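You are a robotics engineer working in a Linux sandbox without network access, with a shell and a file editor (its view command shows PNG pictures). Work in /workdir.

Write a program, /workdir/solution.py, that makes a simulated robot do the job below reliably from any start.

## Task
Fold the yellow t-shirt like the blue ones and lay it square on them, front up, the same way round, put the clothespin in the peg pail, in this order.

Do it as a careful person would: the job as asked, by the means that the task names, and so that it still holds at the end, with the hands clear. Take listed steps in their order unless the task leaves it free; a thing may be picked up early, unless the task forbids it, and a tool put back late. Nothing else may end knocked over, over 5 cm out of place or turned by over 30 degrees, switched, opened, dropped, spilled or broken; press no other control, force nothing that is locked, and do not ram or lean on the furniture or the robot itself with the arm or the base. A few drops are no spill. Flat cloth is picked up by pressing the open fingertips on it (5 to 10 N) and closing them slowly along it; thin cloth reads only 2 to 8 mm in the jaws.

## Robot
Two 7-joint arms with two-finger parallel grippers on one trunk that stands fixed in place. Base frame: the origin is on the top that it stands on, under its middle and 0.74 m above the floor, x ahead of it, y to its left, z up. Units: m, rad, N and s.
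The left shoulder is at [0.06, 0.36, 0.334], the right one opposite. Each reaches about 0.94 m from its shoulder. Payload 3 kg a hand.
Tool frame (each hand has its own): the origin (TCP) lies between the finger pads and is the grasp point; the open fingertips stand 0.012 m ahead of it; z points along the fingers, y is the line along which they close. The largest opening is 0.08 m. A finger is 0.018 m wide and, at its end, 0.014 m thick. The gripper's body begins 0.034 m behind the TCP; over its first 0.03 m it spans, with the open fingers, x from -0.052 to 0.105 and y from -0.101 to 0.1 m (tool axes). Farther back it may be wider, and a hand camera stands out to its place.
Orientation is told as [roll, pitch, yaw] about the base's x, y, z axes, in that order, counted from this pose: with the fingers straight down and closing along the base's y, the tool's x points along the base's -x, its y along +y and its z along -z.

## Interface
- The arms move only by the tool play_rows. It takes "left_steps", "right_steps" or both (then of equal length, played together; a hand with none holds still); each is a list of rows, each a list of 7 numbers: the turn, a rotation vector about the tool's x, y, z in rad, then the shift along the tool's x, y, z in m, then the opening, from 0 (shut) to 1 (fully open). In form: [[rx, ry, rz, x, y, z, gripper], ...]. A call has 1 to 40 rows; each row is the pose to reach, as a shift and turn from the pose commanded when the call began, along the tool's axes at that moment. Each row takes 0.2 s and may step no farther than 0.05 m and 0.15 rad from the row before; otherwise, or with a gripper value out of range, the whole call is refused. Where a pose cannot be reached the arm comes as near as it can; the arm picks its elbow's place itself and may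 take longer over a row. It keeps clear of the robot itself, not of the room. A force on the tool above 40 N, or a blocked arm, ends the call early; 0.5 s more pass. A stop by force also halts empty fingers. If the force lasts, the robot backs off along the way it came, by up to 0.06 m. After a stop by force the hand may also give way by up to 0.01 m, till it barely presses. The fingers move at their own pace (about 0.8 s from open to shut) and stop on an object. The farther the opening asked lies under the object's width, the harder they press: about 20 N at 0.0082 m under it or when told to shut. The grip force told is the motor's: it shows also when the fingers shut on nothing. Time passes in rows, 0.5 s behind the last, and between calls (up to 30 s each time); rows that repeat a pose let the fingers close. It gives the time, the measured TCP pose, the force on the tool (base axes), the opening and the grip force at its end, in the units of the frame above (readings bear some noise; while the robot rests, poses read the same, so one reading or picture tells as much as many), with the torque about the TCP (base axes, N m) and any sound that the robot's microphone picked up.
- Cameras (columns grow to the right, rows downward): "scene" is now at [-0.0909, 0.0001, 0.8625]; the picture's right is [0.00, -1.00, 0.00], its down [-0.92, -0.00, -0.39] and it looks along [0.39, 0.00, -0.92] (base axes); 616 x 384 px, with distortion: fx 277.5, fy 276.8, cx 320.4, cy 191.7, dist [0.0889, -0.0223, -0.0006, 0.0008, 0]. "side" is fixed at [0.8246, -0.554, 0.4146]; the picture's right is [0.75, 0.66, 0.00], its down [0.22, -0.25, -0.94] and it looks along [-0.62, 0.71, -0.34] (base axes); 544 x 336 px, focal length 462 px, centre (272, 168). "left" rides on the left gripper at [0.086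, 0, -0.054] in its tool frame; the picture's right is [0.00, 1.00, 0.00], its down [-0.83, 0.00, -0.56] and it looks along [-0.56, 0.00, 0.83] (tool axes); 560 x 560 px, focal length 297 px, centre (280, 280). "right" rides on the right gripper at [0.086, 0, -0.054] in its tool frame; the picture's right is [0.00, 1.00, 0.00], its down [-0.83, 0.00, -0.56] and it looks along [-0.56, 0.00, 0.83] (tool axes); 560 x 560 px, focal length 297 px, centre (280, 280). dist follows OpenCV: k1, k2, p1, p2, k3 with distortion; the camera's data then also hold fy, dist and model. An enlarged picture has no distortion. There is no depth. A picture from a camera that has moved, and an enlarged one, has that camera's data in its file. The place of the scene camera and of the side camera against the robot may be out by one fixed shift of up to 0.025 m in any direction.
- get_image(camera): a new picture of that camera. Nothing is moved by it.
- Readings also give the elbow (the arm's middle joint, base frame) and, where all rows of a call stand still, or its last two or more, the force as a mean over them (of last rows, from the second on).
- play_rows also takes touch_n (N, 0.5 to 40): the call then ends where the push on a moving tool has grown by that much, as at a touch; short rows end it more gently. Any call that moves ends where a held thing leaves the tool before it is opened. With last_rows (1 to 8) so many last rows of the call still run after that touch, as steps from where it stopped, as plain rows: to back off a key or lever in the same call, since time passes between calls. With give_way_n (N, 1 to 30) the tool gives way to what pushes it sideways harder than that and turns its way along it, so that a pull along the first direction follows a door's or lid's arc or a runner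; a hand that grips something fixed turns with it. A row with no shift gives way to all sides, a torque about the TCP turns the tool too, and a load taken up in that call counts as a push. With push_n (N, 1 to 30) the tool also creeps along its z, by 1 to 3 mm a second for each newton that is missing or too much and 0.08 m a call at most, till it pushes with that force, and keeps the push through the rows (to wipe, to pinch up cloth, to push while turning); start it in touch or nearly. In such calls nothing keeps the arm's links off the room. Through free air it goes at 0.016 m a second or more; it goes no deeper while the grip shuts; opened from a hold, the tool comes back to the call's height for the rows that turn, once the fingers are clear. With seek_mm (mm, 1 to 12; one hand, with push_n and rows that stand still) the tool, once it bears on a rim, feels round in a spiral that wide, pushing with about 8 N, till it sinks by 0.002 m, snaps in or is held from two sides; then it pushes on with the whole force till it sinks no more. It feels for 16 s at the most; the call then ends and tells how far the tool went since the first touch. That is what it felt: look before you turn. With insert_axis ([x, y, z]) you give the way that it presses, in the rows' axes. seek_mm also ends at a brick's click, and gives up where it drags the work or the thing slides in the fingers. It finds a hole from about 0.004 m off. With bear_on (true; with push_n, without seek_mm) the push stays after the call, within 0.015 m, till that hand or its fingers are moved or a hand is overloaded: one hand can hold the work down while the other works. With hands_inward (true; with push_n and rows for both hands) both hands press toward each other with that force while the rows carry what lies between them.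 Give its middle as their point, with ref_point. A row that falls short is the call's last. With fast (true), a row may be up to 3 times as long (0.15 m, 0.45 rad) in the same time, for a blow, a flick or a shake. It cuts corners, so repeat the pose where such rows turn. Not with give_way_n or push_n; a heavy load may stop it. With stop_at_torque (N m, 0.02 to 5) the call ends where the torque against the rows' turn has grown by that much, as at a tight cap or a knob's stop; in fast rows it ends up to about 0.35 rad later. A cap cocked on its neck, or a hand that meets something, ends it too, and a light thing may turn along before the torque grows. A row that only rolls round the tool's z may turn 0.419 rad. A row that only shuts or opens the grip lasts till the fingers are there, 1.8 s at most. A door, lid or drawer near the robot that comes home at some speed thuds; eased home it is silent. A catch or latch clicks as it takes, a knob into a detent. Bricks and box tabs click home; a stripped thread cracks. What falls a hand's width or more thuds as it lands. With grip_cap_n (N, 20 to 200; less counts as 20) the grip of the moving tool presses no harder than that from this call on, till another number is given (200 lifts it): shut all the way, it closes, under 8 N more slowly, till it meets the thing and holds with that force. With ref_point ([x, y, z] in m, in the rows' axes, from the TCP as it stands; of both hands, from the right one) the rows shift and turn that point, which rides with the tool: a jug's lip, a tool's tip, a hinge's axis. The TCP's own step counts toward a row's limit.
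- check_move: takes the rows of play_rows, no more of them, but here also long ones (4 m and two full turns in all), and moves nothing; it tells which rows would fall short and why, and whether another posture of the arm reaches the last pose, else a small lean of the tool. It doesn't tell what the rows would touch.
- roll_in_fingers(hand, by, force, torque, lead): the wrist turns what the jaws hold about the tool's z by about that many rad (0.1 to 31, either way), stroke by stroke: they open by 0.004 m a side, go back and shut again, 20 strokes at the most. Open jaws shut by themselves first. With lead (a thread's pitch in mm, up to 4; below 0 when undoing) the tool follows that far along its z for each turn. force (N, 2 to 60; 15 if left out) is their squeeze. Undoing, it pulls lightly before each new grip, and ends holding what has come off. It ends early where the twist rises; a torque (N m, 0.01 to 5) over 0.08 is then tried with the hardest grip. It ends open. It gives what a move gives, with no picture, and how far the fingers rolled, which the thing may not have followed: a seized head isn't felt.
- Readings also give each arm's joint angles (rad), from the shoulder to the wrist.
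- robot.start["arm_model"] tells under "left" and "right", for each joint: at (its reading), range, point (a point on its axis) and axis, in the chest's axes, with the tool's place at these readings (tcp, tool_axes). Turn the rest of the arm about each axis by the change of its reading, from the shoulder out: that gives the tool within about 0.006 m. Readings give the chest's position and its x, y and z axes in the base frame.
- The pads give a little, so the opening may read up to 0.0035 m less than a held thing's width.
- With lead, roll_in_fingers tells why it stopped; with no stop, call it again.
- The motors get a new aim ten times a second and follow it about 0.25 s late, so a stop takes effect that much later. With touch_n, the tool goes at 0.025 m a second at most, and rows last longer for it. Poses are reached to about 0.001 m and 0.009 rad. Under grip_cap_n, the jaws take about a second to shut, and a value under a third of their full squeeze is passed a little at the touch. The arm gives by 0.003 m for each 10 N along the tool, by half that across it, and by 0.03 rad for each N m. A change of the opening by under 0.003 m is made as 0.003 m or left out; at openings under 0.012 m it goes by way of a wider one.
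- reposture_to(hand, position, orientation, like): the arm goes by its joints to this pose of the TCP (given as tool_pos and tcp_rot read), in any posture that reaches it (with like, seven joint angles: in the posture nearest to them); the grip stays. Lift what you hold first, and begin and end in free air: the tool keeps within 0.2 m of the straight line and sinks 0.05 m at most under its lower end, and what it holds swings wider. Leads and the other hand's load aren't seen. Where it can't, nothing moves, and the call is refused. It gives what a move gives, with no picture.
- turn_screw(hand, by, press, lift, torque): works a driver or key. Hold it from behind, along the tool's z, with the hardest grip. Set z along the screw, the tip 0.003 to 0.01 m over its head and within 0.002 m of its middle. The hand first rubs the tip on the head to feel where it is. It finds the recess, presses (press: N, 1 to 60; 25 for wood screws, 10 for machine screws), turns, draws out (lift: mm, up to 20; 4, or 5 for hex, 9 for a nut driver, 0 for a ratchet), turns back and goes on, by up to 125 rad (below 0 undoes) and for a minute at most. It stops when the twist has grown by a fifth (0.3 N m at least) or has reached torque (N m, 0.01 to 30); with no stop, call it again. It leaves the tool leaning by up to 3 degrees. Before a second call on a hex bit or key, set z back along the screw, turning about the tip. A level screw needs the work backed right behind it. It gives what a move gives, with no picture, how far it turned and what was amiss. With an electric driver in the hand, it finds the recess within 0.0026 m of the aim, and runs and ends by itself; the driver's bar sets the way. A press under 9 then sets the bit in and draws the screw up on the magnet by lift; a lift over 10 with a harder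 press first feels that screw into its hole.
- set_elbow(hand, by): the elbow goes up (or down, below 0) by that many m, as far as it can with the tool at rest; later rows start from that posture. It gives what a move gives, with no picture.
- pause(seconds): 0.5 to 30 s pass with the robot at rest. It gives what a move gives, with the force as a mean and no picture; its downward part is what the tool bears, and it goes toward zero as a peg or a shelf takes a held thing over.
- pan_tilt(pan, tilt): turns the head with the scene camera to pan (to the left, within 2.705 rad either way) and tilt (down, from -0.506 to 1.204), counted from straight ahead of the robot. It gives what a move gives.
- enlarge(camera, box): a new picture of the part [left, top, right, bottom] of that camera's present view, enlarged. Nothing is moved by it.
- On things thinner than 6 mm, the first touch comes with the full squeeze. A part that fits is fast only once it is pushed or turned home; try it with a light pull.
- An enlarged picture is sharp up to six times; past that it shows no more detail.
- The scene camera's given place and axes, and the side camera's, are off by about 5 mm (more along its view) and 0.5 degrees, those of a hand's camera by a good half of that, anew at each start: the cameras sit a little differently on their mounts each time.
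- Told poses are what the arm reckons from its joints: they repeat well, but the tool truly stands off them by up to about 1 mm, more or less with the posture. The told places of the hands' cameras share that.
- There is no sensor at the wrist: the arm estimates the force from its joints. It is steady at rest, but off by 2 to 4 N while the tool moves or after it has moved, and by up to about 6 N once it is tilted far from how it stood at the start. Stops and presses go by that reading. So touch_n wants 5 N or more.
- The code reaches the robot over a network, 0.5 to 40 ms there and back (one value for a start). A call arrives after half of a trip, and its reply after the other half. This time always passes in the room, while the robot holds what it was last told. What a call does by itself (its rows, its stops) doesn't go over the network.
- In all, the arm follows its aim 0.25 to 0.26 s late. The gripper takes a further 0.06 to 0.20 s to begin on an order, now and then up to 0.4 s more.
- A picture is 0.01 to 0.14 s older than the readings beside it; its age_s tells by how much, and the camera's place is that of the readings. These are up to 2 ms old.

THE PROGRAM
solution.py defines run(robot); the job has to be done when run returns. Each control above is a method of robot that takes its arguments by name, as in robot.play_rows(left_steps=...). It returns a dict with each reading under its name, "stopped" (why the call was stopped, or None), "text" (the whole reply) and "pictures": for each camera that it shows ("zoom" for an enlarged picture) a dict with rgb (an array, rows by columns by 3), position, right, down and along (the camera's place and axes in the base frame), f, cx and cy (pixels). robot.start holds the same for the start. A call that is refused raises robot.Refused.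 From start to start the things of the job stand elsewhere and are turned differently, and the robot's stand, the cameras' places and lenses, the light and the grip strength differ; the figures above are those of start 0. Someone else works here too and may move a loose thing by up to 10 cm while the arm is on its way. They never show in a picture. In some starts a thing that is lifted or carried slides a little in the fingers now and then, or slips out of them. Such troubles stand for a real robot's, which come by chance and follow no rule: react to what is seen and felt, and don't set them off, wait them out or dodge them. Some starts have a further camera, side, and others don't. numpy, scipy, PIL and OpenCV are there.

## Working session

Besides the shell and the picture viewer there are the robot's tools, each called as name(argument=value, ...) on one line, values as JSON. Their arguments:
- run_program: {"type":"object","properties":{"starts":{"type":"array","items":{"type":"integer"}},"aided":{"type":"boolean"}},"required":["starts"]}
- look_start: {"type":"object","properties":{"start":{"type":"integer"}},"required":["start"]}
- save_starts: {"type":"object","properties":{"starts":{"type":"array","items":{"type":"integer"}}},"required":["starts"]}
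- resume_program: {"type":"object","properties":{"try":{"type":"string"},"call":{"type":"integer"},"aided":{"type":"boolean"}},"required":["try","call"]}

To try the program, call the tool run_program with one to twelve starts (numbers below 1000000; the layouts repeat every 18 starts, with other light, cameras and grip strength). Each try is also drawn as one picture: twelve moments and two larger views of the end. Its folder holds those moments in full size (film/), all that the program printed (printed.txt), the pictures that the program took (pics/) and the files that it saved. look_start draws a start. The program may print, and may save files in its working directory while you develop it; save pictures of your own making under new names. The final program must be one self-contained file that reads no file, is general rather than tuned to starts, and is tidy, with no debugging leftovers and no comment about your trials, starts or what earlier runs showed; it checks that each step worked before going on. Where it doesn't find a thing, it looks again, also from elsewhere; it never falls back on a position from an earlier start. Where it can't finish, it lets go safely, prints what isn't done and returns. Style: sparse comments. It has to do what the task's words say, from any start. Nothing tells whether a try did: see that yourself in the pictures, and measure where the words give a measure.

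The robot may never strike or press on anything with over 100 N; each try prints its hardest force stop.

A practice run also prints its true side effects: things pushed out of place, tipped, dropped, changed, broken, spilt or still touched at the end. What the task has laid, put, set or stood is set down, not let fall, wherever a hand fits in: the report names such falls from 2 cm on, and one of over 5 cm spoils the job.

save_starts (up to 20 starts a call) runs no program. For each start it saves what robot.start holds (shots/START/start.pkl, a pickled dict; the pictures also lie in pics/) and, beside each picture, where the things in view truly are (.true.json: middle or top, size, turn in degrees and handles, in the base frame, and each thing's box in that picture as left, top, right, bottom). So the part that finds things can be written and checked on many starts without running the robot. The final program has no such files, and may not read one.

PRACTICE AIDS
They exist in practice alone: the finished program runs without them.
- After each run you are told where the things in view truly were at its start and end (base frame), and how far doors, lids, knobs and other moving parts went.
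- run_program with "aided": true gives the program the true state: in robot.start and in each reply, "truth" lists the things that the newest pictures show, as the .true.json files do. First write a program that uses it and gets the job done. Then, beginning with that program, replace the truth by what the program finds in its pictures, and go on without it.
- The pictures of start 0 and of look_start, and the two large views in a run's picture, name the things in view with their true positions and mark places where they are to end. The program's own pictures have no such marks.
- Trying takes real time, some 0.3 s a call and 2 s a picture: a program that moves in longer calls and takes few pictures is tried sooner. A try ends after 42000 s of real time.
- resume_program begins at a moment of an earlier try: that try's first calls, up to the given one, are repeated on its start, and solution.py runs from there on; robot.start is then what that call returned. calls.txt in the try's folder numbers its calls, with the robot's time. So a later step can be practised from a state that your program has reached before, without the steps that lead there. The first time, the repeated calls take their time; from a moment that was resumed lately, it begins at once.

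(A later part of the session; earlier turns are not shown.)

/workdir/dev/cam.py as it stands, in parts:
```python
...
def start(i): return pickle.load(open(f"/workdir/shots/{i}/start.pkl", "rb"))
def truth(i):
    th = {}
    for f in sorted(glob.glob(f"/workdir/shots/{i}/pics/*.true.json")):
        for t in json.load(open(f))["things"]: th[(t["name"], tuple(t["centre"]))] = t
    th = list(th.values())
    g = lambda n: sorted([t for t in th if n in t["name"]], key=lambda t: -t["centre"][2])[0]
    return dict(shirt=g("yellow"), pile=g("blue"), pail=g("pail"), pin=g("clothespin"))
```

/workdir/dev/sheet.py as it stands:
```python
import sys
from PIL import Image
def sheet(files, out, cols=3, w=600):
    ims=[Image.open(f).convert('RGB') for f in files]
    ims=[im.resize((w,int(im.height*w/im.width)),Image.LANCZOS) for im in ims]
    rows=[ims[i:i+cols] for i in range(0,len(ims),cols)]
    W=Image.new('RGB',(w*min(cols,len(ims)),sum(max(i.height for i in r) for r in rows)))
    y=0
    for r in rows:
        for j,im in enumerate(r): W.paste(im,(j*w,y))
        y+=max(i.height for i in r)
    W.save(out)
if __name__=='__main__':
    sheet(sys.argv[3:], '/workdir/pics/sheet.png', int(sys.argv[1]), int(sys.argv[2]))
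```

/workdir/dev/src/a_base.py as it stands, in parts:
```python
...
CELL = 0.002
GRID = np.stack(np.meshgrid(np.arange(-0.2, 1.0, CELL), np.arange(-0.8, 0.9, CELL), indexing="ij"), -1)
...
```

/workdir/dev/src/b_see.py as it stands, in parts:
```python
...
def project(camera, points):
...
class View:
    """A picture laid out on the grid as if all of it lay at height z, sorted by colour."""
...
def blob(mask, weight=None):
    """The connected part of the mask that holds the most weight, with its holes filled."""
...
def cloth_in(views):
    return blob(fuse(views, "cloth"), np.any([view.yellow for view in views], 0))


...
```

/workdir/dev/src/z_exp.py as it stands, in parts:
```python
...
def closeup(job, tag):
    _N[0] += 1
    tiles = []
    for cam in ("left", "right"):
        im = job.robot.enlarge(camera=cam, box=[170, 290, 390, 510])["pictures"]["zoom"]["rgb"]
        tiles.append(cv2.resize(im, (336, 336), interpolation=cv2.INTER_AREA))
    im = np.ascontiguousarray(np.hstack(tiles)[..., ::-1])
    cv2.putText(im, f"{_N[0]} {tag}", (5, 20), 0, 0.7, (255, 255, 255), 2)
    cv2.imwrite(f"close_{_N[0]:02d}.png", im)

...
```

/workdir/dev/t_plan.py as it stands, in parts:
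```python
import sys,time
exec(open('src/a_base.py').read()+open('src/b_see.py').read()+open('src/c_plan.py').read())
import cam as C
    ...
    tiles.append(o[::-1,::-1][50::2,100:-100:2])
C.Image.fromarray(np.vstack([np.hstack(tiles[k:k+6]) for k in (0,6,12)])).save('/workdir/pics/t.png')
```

```bash
cd /workdir; for s in 0 3 5 12 17 4; do echo == $s; grep -v "^t=\|^    [lr] \|^--" runs/017_start$s/log.txt | cut -c1-$([ $s = 0 ] && echo 600 || echo 70) | head -$([ $s = 0 ] && echo 40 || echo 22); done; python dev/sheet.py 3 616 runs/017_start{0,3,5,12,17,4}/scene.png
```

```text
== 0
pin [0.006, 0.215, 0.005] -131.0 pail [0.199, 0.224, 0.043]
 203 d=-0.45 bobbbb bobbbb 
 216 d=-0.22 boobbb bbobbb 
 229 d=0.00 obobby oboobb 
 241 d=0.22 boobby booob. 
 254 d=0.45 oooo.y oooo.. 
  23 d=-0.45 bbbbbo bbbbbo 
  36 d=-0.22 ybbboo .bbbob 
  49 d=0.00 yyyboo ybbooo 
  61 d=0.22 byyYoo bybooo 
  74 d=0.45 byyooo bbbooo 
drag
-0.9 0.35 bbYbbbbb
-0.9 0.7 bYYbbbbb
-0.45 0.35 bbYbbbbb
-0.45 0.7 bbYbbbbb
0.0 0.35 booobobo
0.0 0.7 bobbboob
pail 1.4 YbbYYYYbbyob
pail 1.0 YbbYYYYbbyob
pail 0.6 YbbYYYYbbyob
pail 0.25 YbbYYYYbbyob
b right hand would fall short: row 2, 3 (row 2: the arm would meet the robot's body; short by 0.089 m and 0.0 rad; no clear posture reaches the last pose from here)
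o right hand would fall short: row 2, 3 (row 2: the arm would meet the other arm; short by 0.09 m and 0.0 rad; no clear posture reaches the last pose from here)
y right hand would fall short: row 2, 3 (row 2: the arm would meet the robot's body; short by 0.098 m and 0.0 rad; another posture of the arm reaches the last pose)
. right hand would fall short: row 2, 3 (row 2: joint 1 at its end (1 is at the shoulder); short by 0.316 m and 0.0 rad; no clear posture reaches the last pose from here; it does with the tool turned by [0.105, -0.209, -0.122] rad about the base axes)
Y every row is in reach
pitch .3 z [-0.29552021  0.         -0.95533649]
roll .3 z [ 0.          0.29552021 -0.95533649]
== 3
pin [0.002, 0.194, 0.005] 46.0 pail [0.248, 0.344, 0.043]
  20 d=-0.45 ybbbbb bbbbbb 
  33 d=-0.22 yybbbb ybbbbo 
  46 d=0.00 yyybob yybbob 
  58 d=0.22 bbyYoo bbyboo 
  71 d=0.45 .byYoo byyYoo 
 200 d=-0.45 bbbbbb bbbbbb 
 213 d=-0.22 obbbby bobbbb 
 226 d=0.00 obobyy obobby 
 238 d=0.22 boobbb bbobby 
 251 d=0.45 ooob.. ooob.y 
drag
-0.9 0.35 bYYbbbbb
-0.9 0.7 YYYYYyYY
-0.45 0.35 bbYbbbbb
-0.45 0.7 bYYbbYbb
0.0 0.35 boyobobo
0.0 0.7 bbYobboo
pail 1.4 ooooooyyoboo
pail 1.0 ooooooyyobyo
pail 0.6 oyoooyyyobyo
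pail 0.25 oyooyyyyobyo
== 5
pin [0.077, 0.225, 0.005] 90.0 pail [0.209, 0.248, 0.043]
  64 d=-0.45 bbbooo byYYoo 
  77 d=-0.22 yYbooo bYYooo 
  90 d=0.00 YYbooo YYYooo 
 102 d=0.22 YYbooo YYYooo 
 115 d=0.45 YYbooo YYYooo 
 244 d=-0.45 booob. boobby 
 257 d=-0.22 oooo.. ooob.y 
 270 d=0.00 obbbbb obbbbY 
 282 d=0.22 oooobb oobbbb 
 295 d=0.45 ooooob oooobb 
drag
-0.9 0.35 bbbbbbbb
-0.9 0.7 bbYYbbbb
-0.45 0.35 bbbbbbob
-0.45 0.7 bbYYbbbb
0.0 0.35 bboobobo
0.0 0.7 oobboooo
pail 1.4 yooyyyyooboo
pail 1.0 yooyyyyooboo
pail 0.6 YbbYYYYbbbob
pail 0.25 YbbYYYYbbbob
== 12
pin [0.074, 0.193, 0.005] -140.0 pail [0.232, 0.315, 0.043]
 194 d=-0.45 bbbbbb bobbbb 
 207 d=-0.22 bobbbb bobbbb 
 220 d=0.00 bobbYy bobbby 
 232 d=0.22 obbYYy obbbYY 
 245 d=0.45 boobby bbobby 
  14 d=-0.45 bbbbbb bbbbbb 
  27 d=-0.22 ybbbbo bbbbbo 
  40 d=0.00 byYbbo bybbbo 
  52 d=0.22 byYYbb byYbbb 
  65 d=0.45 bbyYoo ybYYoo 
drag
-0.9 0.35 bYYYbYbY
-0.9 0.7 YYYYYYYY
-0.45 0.35 bbYYbbbb
-0.45 0.7 bYYYbYbY
0.0 0.35 bbYYbbbb
0.0 0.7 bbYYbbob
pail 1.4 ooooyyoyoboo
pail 1.0 ooooyyyyobyo
pail 0.6 ooooyyyyobyo
pail 0.25 ooooyyyyobyo
== 17
pin [0.01, 0.203, 0.005] -32.0 pail [0.247, 0.377, 0.043]
 302 d=-0.45 oooobY oooobY 
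 315 d=-0.22 oooobb oooobY 
 -31 d=0.00 bbbbbb bbbbbY 
 -19 d=0.22 bbbbbb bbbbbb 
  -6 d=0.45 bbbbbb bbbbbb 
 122 d=-0.45 YYbooo YYYooo 
 135 d=-0.22 bbbooo YYbooo 
 148 d=0.00 bbbbbb YYbbbb 
 160 d=0.22 bbbbbb bbbbbb 
 173 d=0.45 bbbbbb bbbbbb 
drag
-0.9 0.35 bYYbbbbb
-0.9 0.7 bYYYbYbY
-0.45 0.35 bbYbbbbb
-0.45 0.7 bbYbbbbb
0.0 0.35 boyobobo
0.0 0.7 bbYbboob
pail 1.4 oooooooooboo
pail 1.0 oooooooooboo
pail 0.6 ooooooyyyboo
pail 0.25 ooyooyyyyboo
== 4
pin [0.031, 0.178, 0.005] -93.0 pail [0.252, 0.304, 0.043]
 241 d=-0.45 boobYb booYYb 
 254 d=-0.22 ooob.y oooby. 
 267 d=0.00 ooobbY ooobyy 
 279 d=0.22 obbbbY obbbyY 
 292 d=0.45 oobbYY oobbYY 
  61 d=-0.45 bbyYyo bbbYyo 
  74 d=-0.22 bybYoo .bbYyo 
  86 d=0.00 byyYoo bbbYyo 
  99 d=0.22 yYYYoo yYyYyo 
 112 d=0.45 YYYYoo yYYYyo 
drag
-0.9 0.35 bYYYbYbY
-0.9 0.7 YYYYYYYY
-0.45 0.35 bYYYbYbY
-0.45 0.7 bYYYbYbY
0.0 0.35 bbYbbbbb
0.0 0.7 bbYbbbob
pail 1.4 oyooyyyyobyo
pail 1.0 ooooyyyyobyo
pail 0.6 ooooyyyyobyo
pail 0.25 oyooyyyyobyo
```

View /workdir/pics/sheet.png

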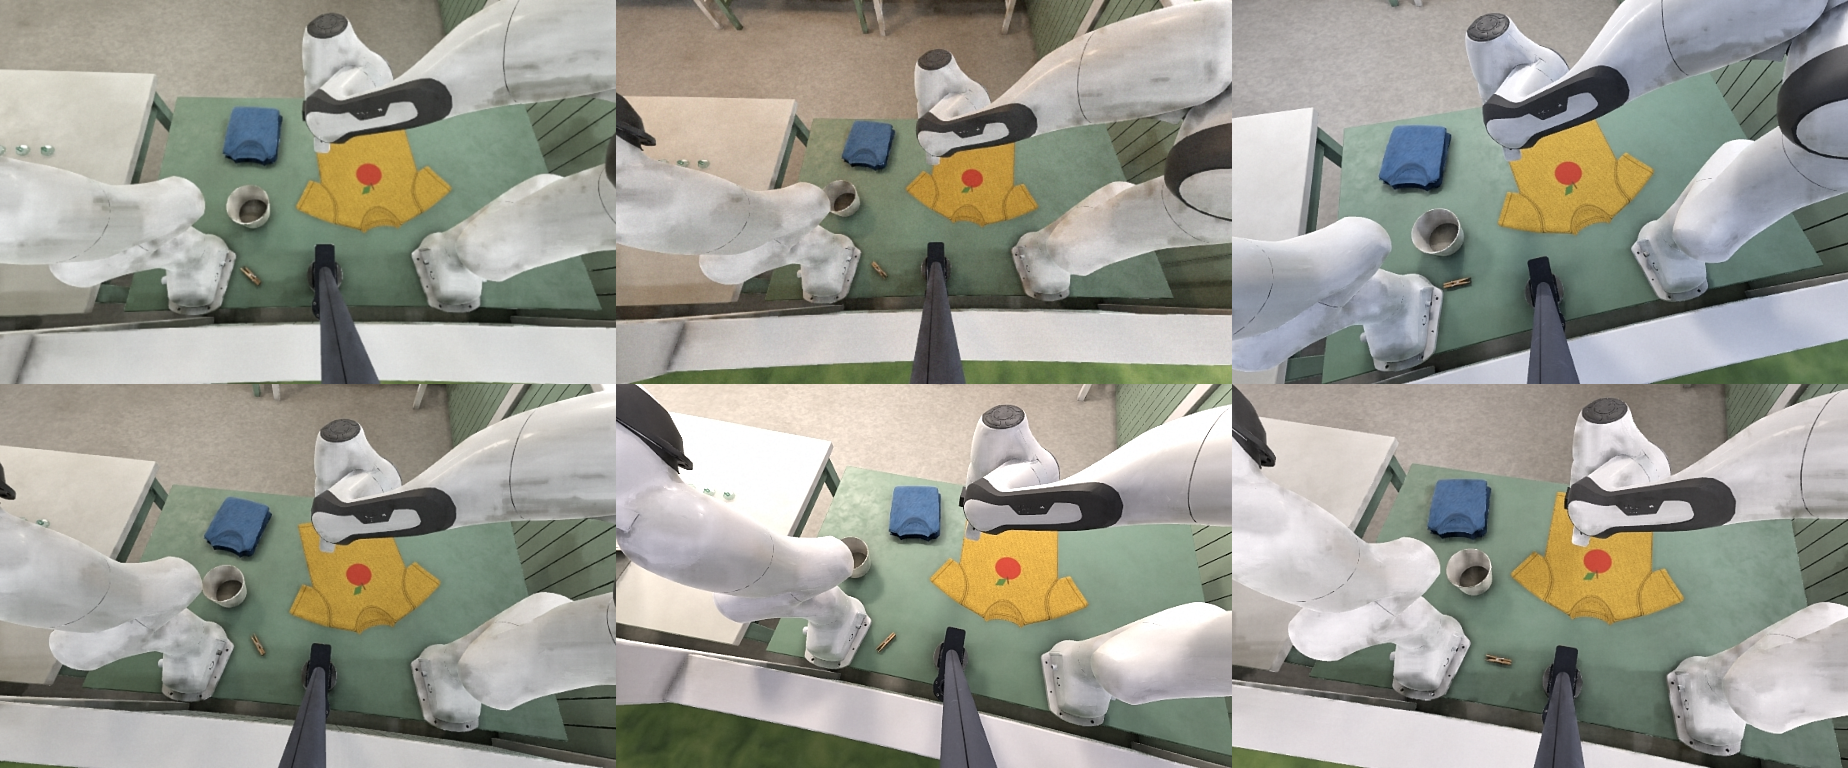

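```bash
cd /workdir/dev; cat > t_table.py <<'EOF'
import cam as C, numpy as np, cv2
M={}; exec(open('src/a_base.py').read()+open('src/b_see.py').read(),M); globals().update(M)
tiles=[]
for i in [0,5,17,2,7,10,11,13,16]:
    s=C.start(i); t=C.truth(i); c=s['pictures']['scene']; v=View(c,0.0)
    px=project(c,np.dstack([GRID,np.zeros(GRID.shape[:2])]))
    im=cv2.remap(c['rgb'],px,None,cv2.INTER_LINEAR)[...,::-1].copy()
    cloth=cloth_in([v])
    free=ndimage.binary_closing(v.table|cloth,iterations=2); free&=blob(free,cloth)
    cv2.drawContours(im,cv2.findContours(free.astype(np.uint8),cv2.RETR_LIST,cv2.CHAIN_APPROX_NONE)[0],-1,(255,0,255),2)
    p=((np.array(t['pin']['centre'][:2])-GRID[0,0])/CELL).astype(int); cv2.circle(im,(int(p[1]),int(p[0])),50,(0,0,255),1)
    im=im[::-1,::-1].copy(); cv2.putText(im,str(i),(10,30),0,1,(0,0,255),2); tiles.append(cv2.resize(im,(637,450),interpolation=cv2.INTER_AREA))
cv2.imwrite('/workdir/pics/t.png',np.vstack([np.hstack(tiles[k:k+3]) for k in (0,3,6)]))
EOF
python t_table.py
```

```text
(no output)
```

View /workdir/pics/t.png

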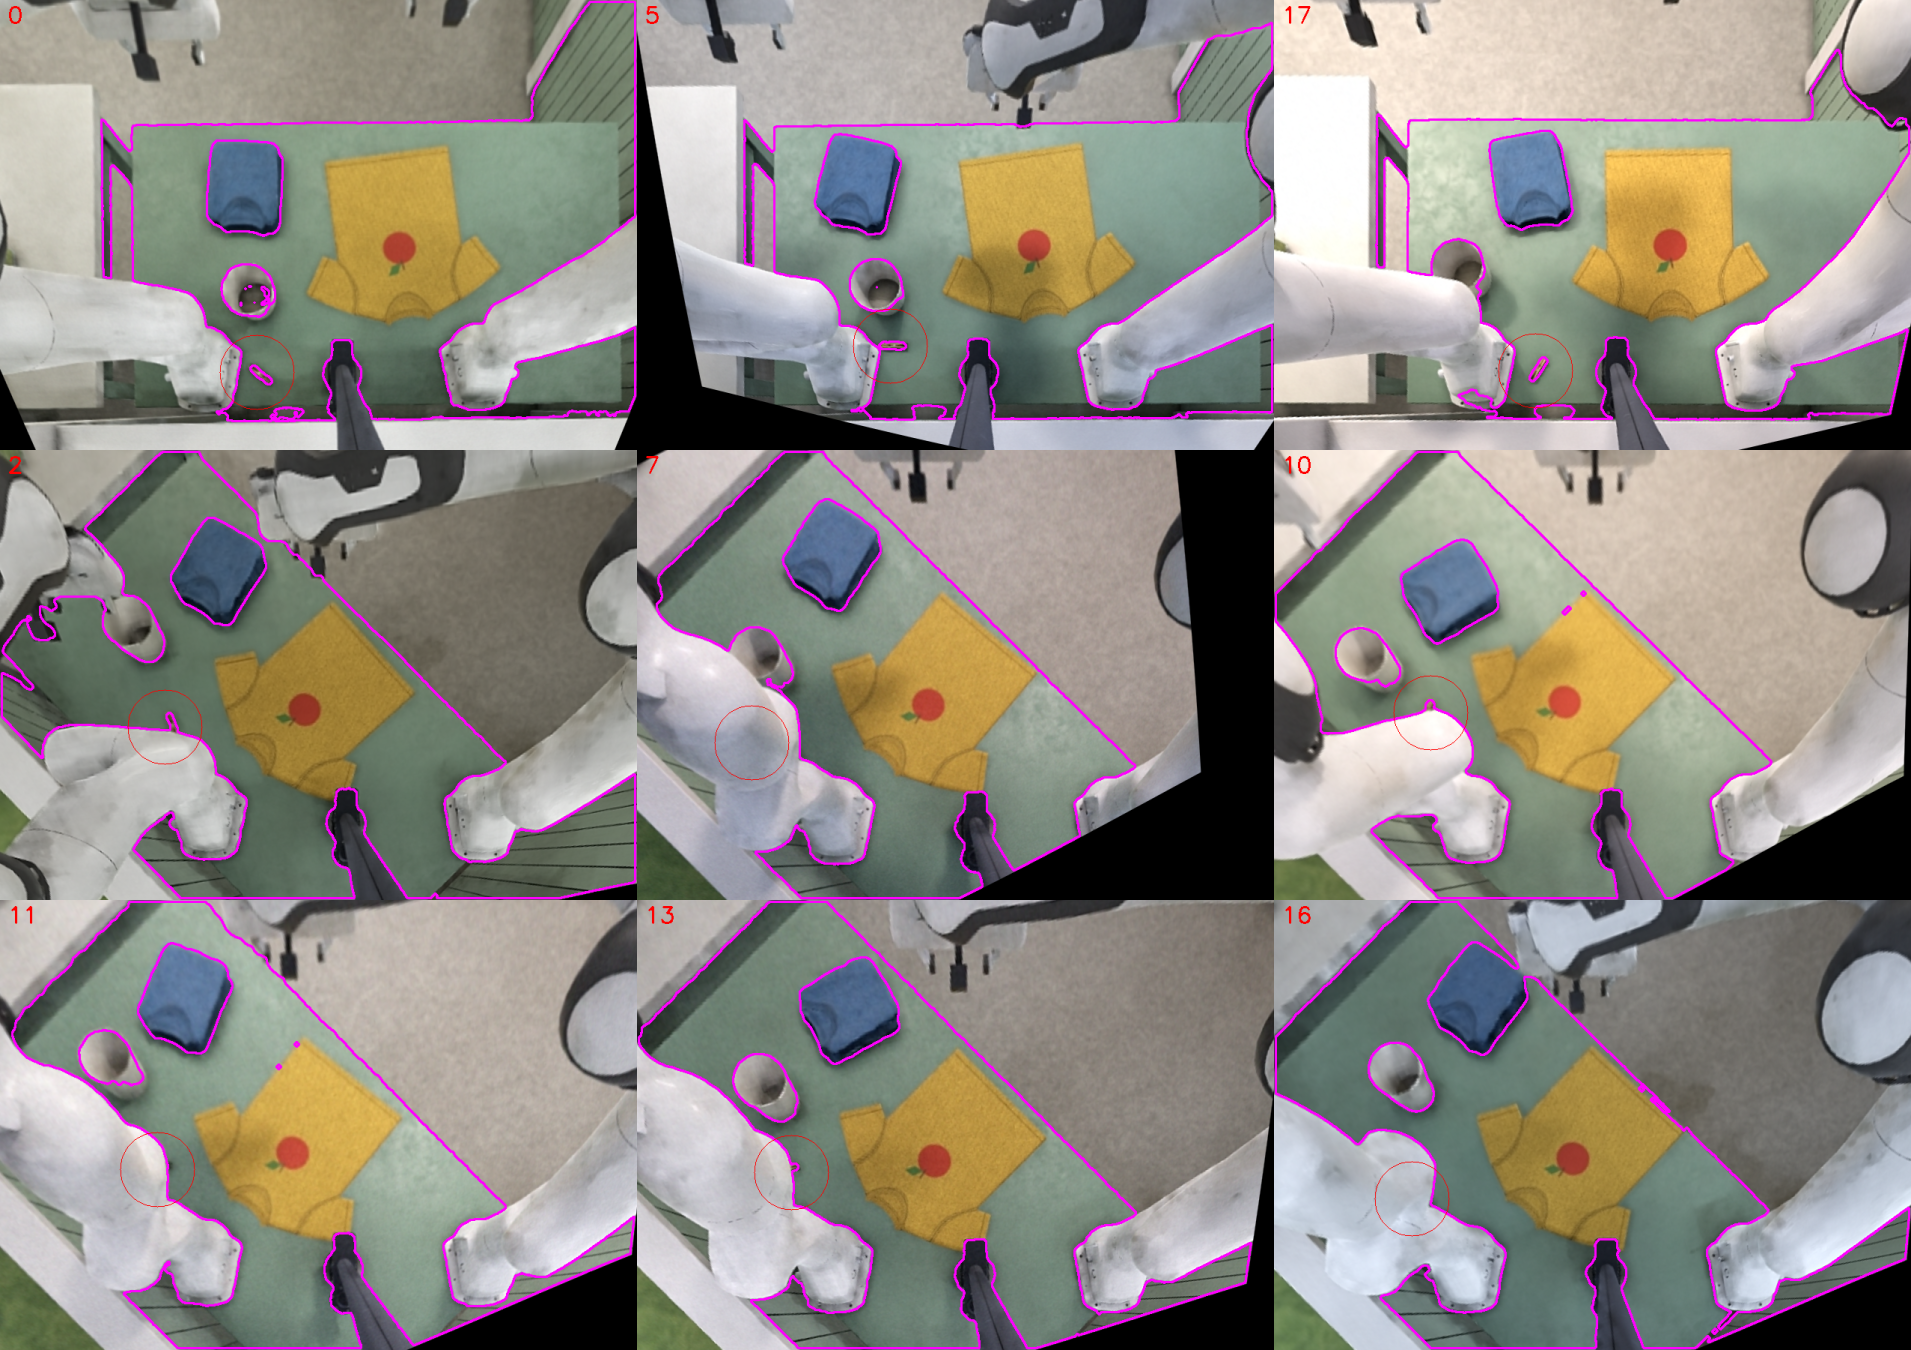

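```bash
cd /workdir; for s in 0 2 3 7 8 12 14 15; do echo == $s; grep -h "^## \(laid\|bundle\|half\)\|not done" runs/010_start$s/printed.txt | cut -c1-200; grep -A2 "rows=0" runs/010_start$s/printed.txt | grep -o "op [0-9.]*" | tr '\n' ' '; echo; done; ls runs/010_start2 | tr '\n' ' '; python dev/sheet.py 2 900 $(for s in 2 7 12 14 15 8; do ls runs/010_start$s/show_*.png | tail -1; done)
```

```text
== 0
## half w=[0.063, -0.065] top=[0.219, 0.222] hem=[-0.22, -0.217] lower=0.000
## bundle length=0.428 width=0.164
## laid length=0.346 width=0.097 off=[0.013, -0.091] turn=-5.951
op 0.0046 op 0.0037 op 0.0041 op 0.003 op 0.0 op 0.0 op 0.0009 op 0.0035 
== 2
## half w=[0.062, -0.066] top=[0.222, 0.213] hem=[-0.227, -0.224] lower=0.001
## bundle length=0.222 width=0.187
## laid length=0.233 width=0.193 off=[0.019, 0.009] turn=1.158
op 0.0037 op 0.0035 op 0.0034 op 0.0037 op 0.0025 op 0.0032 op 0.0047 op 0.0046 
== 3
## half w=[0.062, -0.066] top=[0.219, 0.218] hem=[-0.217, -0.224] lower=0.000
## bundle length=0.429 width=0.168
## laid length=0.256 width=0.132 off=[-0.079, -0.262] turn=12.928
op 0.0036 op 0.0035 op 0.0038 op 0.0025 op 0.0 op 0.0 op 0.002 op 0.002 
== 7
## half w=[0.068, -0.064] top=[0.213, 0.214] hem=[-0.223, -0.223] lower=-0.002
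## bundle length=0.202 width=0.187
## laid length=0.228 width=0.192 off=[-0.013, -0.014] turn=-10.831
op 0.0036 op 0.0041 op 0.0029 op 0.0029 op 0.0034 op 0.0041 op 0.0067 op 0.0072 
== 8
## half w=[0.066, -0.069] top=[0.217, 0.21] hem=[-0.228, -0.229] lower=-0.001
## bundle length=0.214 width=0.181
## laid length=0.202 width=0.215 off=[0.011, -0.015] turn=5.530
op 0.0036 op 0.0036 op 0.0036 op 0.0024 op 0.002 op 0.0 op 0.004 op 0.0032 
== 12
## half w=[0.063, -0.065] top=[0.223, 0.223] hem=[-0.215, -0.218] lower=-0.000
## bundle length=0.217 width=0.186
## laid length=0.234 width=0.216 off=[0.017, -0.03] turn=-8.251
op 0.0041 op 0.0039 op 0.0025 op 0.0023 op 0.0025 op 0.0039 op 0.0069 op 0.0046 
== 14
## half w=[0.067, -0.068] top=[0.21, 0.21] hem=[-0.224, -0.229] lower=-0.001
## bundle length=0.221 width=0.190
## laid length=0.212 width=0.189 off=[0.001, -0.002] turn=-3.380
op 0.0035 op 0.0038 op 0.0026 op 0.0026 op 0.0032 op 0.0022 op 0.0125 op 0.0114 
== 15
## half w=[0.065, -0.066] top=[0.211, 0.214] hem=[-0.214, -0.22] lower=0.000
## bundle length=0.209 width=0.182
## laid length=0.218 width=0.192 off=[0.011, -0.011] turn=-7.441
op 0.0034 op 0.0047 op 0.0025 op 0.0033 op 0.0025 op 0.0027 op 0.004 op 0.0043 
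calls.txt film film.png pics printed.txt show_01.png show_07.png show_10.png show_14.png show_15.png show_22.png snap_02.png snap_03.png snap_04.png snap_05.png snap_06.png snap_08.png snap_09.png snap_11.png snap_12.png snap_13.png snap_16.png snap_17.png snap_18.png snap_19.png snap_20.png snap_21.png solution.py state_01.pkl state_07.pkl state_10.pkl state_14.pkl state_15.pkl state_22.pkl 
```

View /workdir/pics/sheet.png

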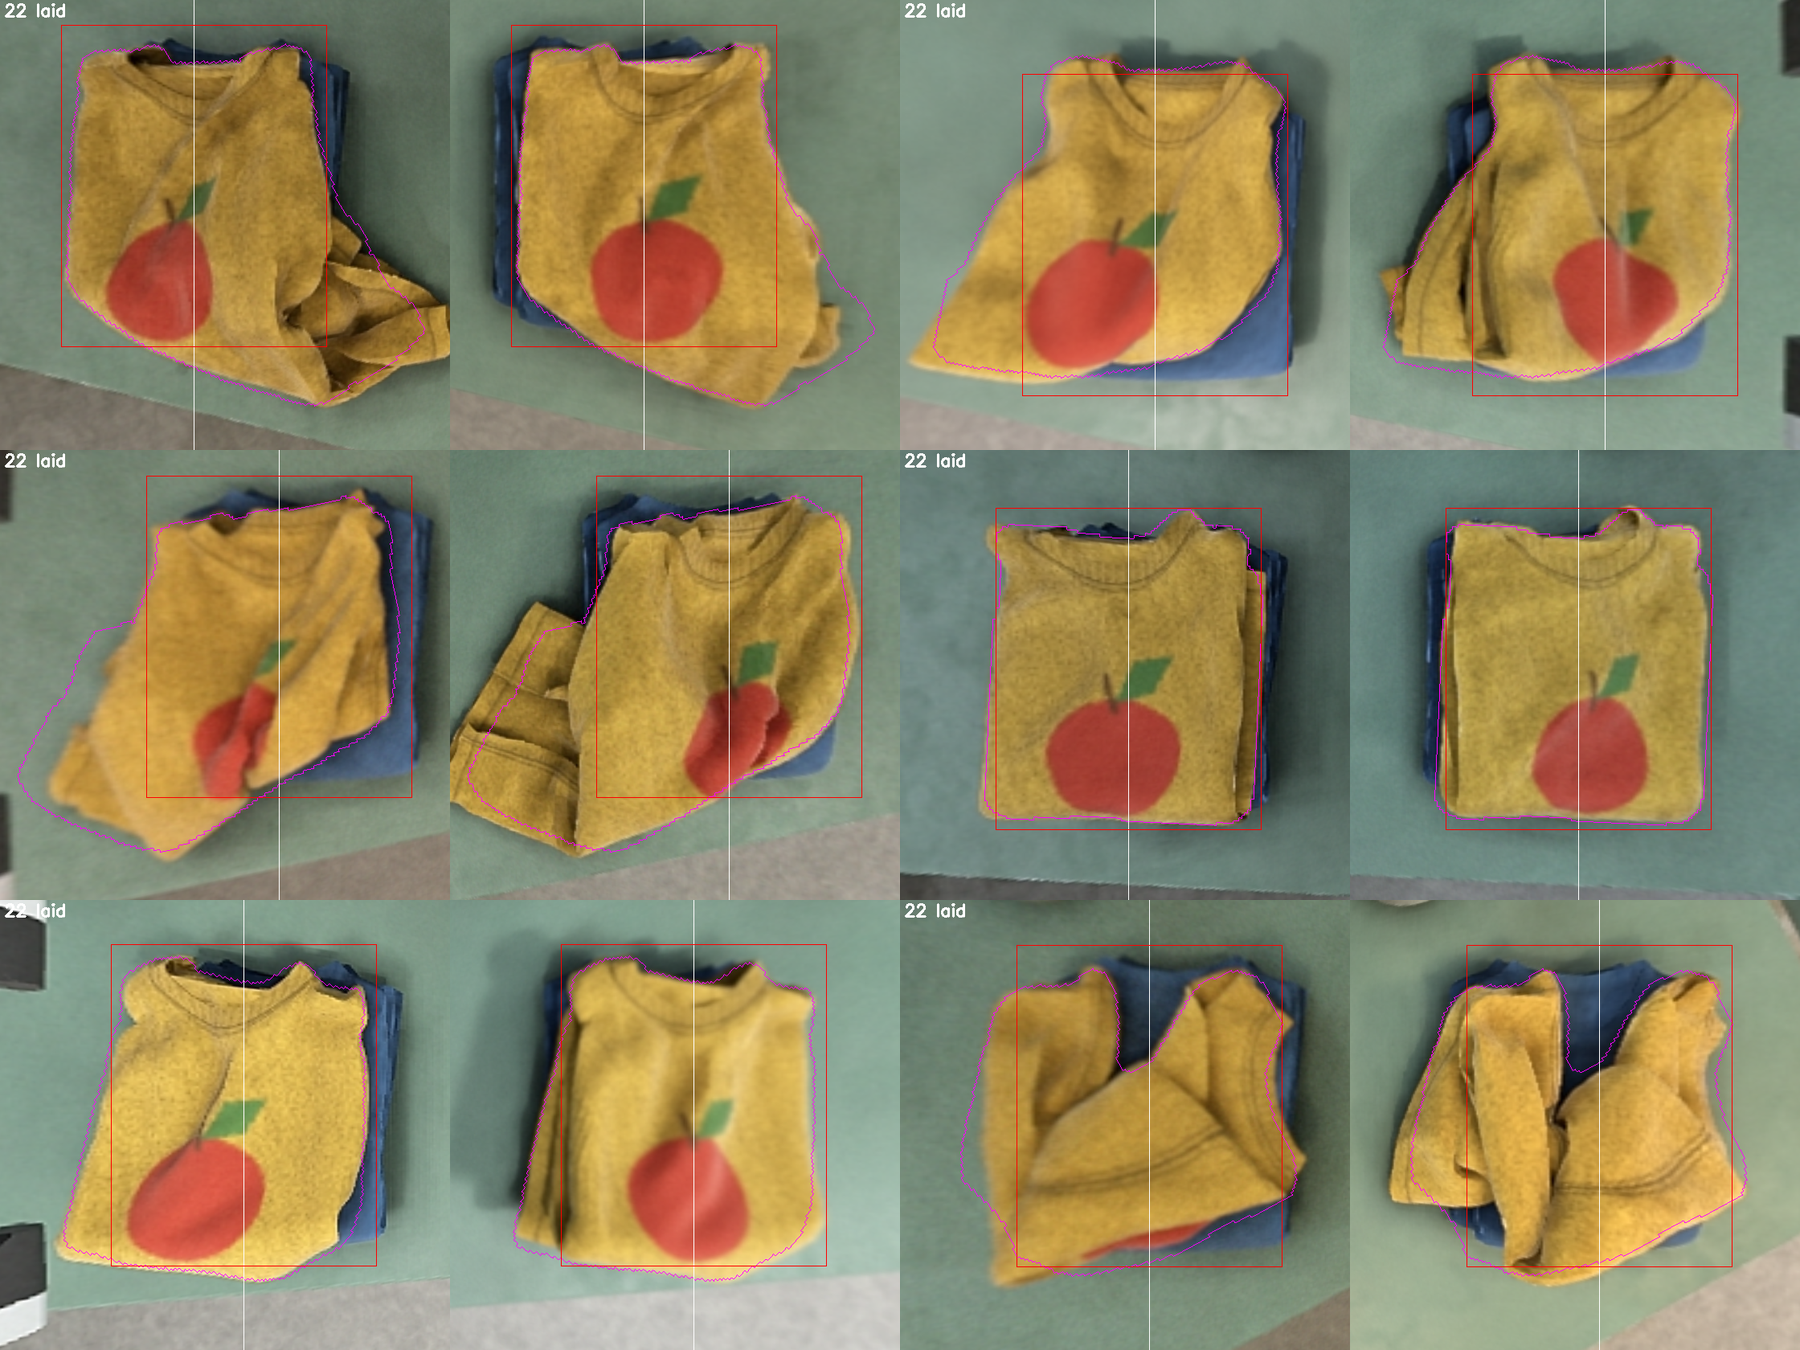

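```bash
cd /workdir; ls runs/01[1-4]*/ | tr '\n' ' ' | cut -c1-1500; for d in runs/01[1-4]*; do echo == $d; cat $d/log.txt $d/printed.txt 2>/dev/null | grep -h "^## \|not done" | cut -c1-200; grep -h "goal =" $d/solution.py | tail -1; done; python dev/sheet.py 2 900 $(ls runs/01[1-4]*/show_*.png | head -8)
```

```text
runs/011_start2/: calls.txt close_01.png close_02.png close_03.png close_04.png close_05.png close_06.png close_08.png close_09.png close_10.png close_11.png film film.png log.txt pics printed.txt show_07.png snap_12.png solution.py state_07.pkl  runs/012_start8/: calls.txt close_01.png close_02.png close_03.png close_04.png close_05.png close_06.png close_08.png close_09.png close_10.png close_11.png film film.png log.txt pics printed.txt show_07.png snap_12.png solution.py state_07.pkl  runs/013_start8/: calls.txt close_01.png close_02.png close_04.png film film.png log.txt pics printed.txt show_03.png show_09.png snap_05.png snap_06.png snap_07.png snap_08.png snap_10.png solution.py state_03.pkl state_09.pkl  runs/014_start8/: calls.txt close_01.png close_02.png close_03.png close_04.png close_06.png close_10.png close_11.png close_12.png film film.png log.txt pics printed.txt show_05.png show_13.png snap_07.png snap_08.png snap_09.png snap_14.png solution.py state_05.pkl state_13.pkl 
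== runs/011_start2
## half w=[0.067, -0.069] top=[0.215, 0.21] hem=[-0.228, -0.225]
## bundle length=0.203 width=0.184 hem_u=-0.111 edge=[-0.099, -0.103]
        goal = hem + np.array(g["inside"]) + g["opening"] - 0.008
== runs/012_start8
## half w=[0.07, -0.073] top=[0.213, 0.205] hem=[-0.231, -0.233]
## bundle length=0.228 width=0.193 hem_u=-0.107 edge=[-0.105, -0.077]
        goal = hem + np.array(g["inside"]) + g["opening"] - 0.008
== runs/013_start8
## half w=[0.067, -0.069] neck=0.207 hem=[-0.231, -0.233]
## bundle w=[0.075, -0.074] fold_from_neck=[0.205, 0.203]
## laid length=0.231 width=0.234 off=[0.0, -0.009] turn=0.697
        goal = np.full(2, neck - 0.025)
== runs/014_start8
## half w=[0.068, -0.072] top=[0.213, 0.205] hem=[-0.231, -0.232]
## bundle length=0.229 width=0.187 hem_u=-0.059 edge=[-0.114, -0.11]
## laid length=0.179 width=0.190 off=[0.002, 0.0] turn=-0.357
        goal = hem + 0.028
```

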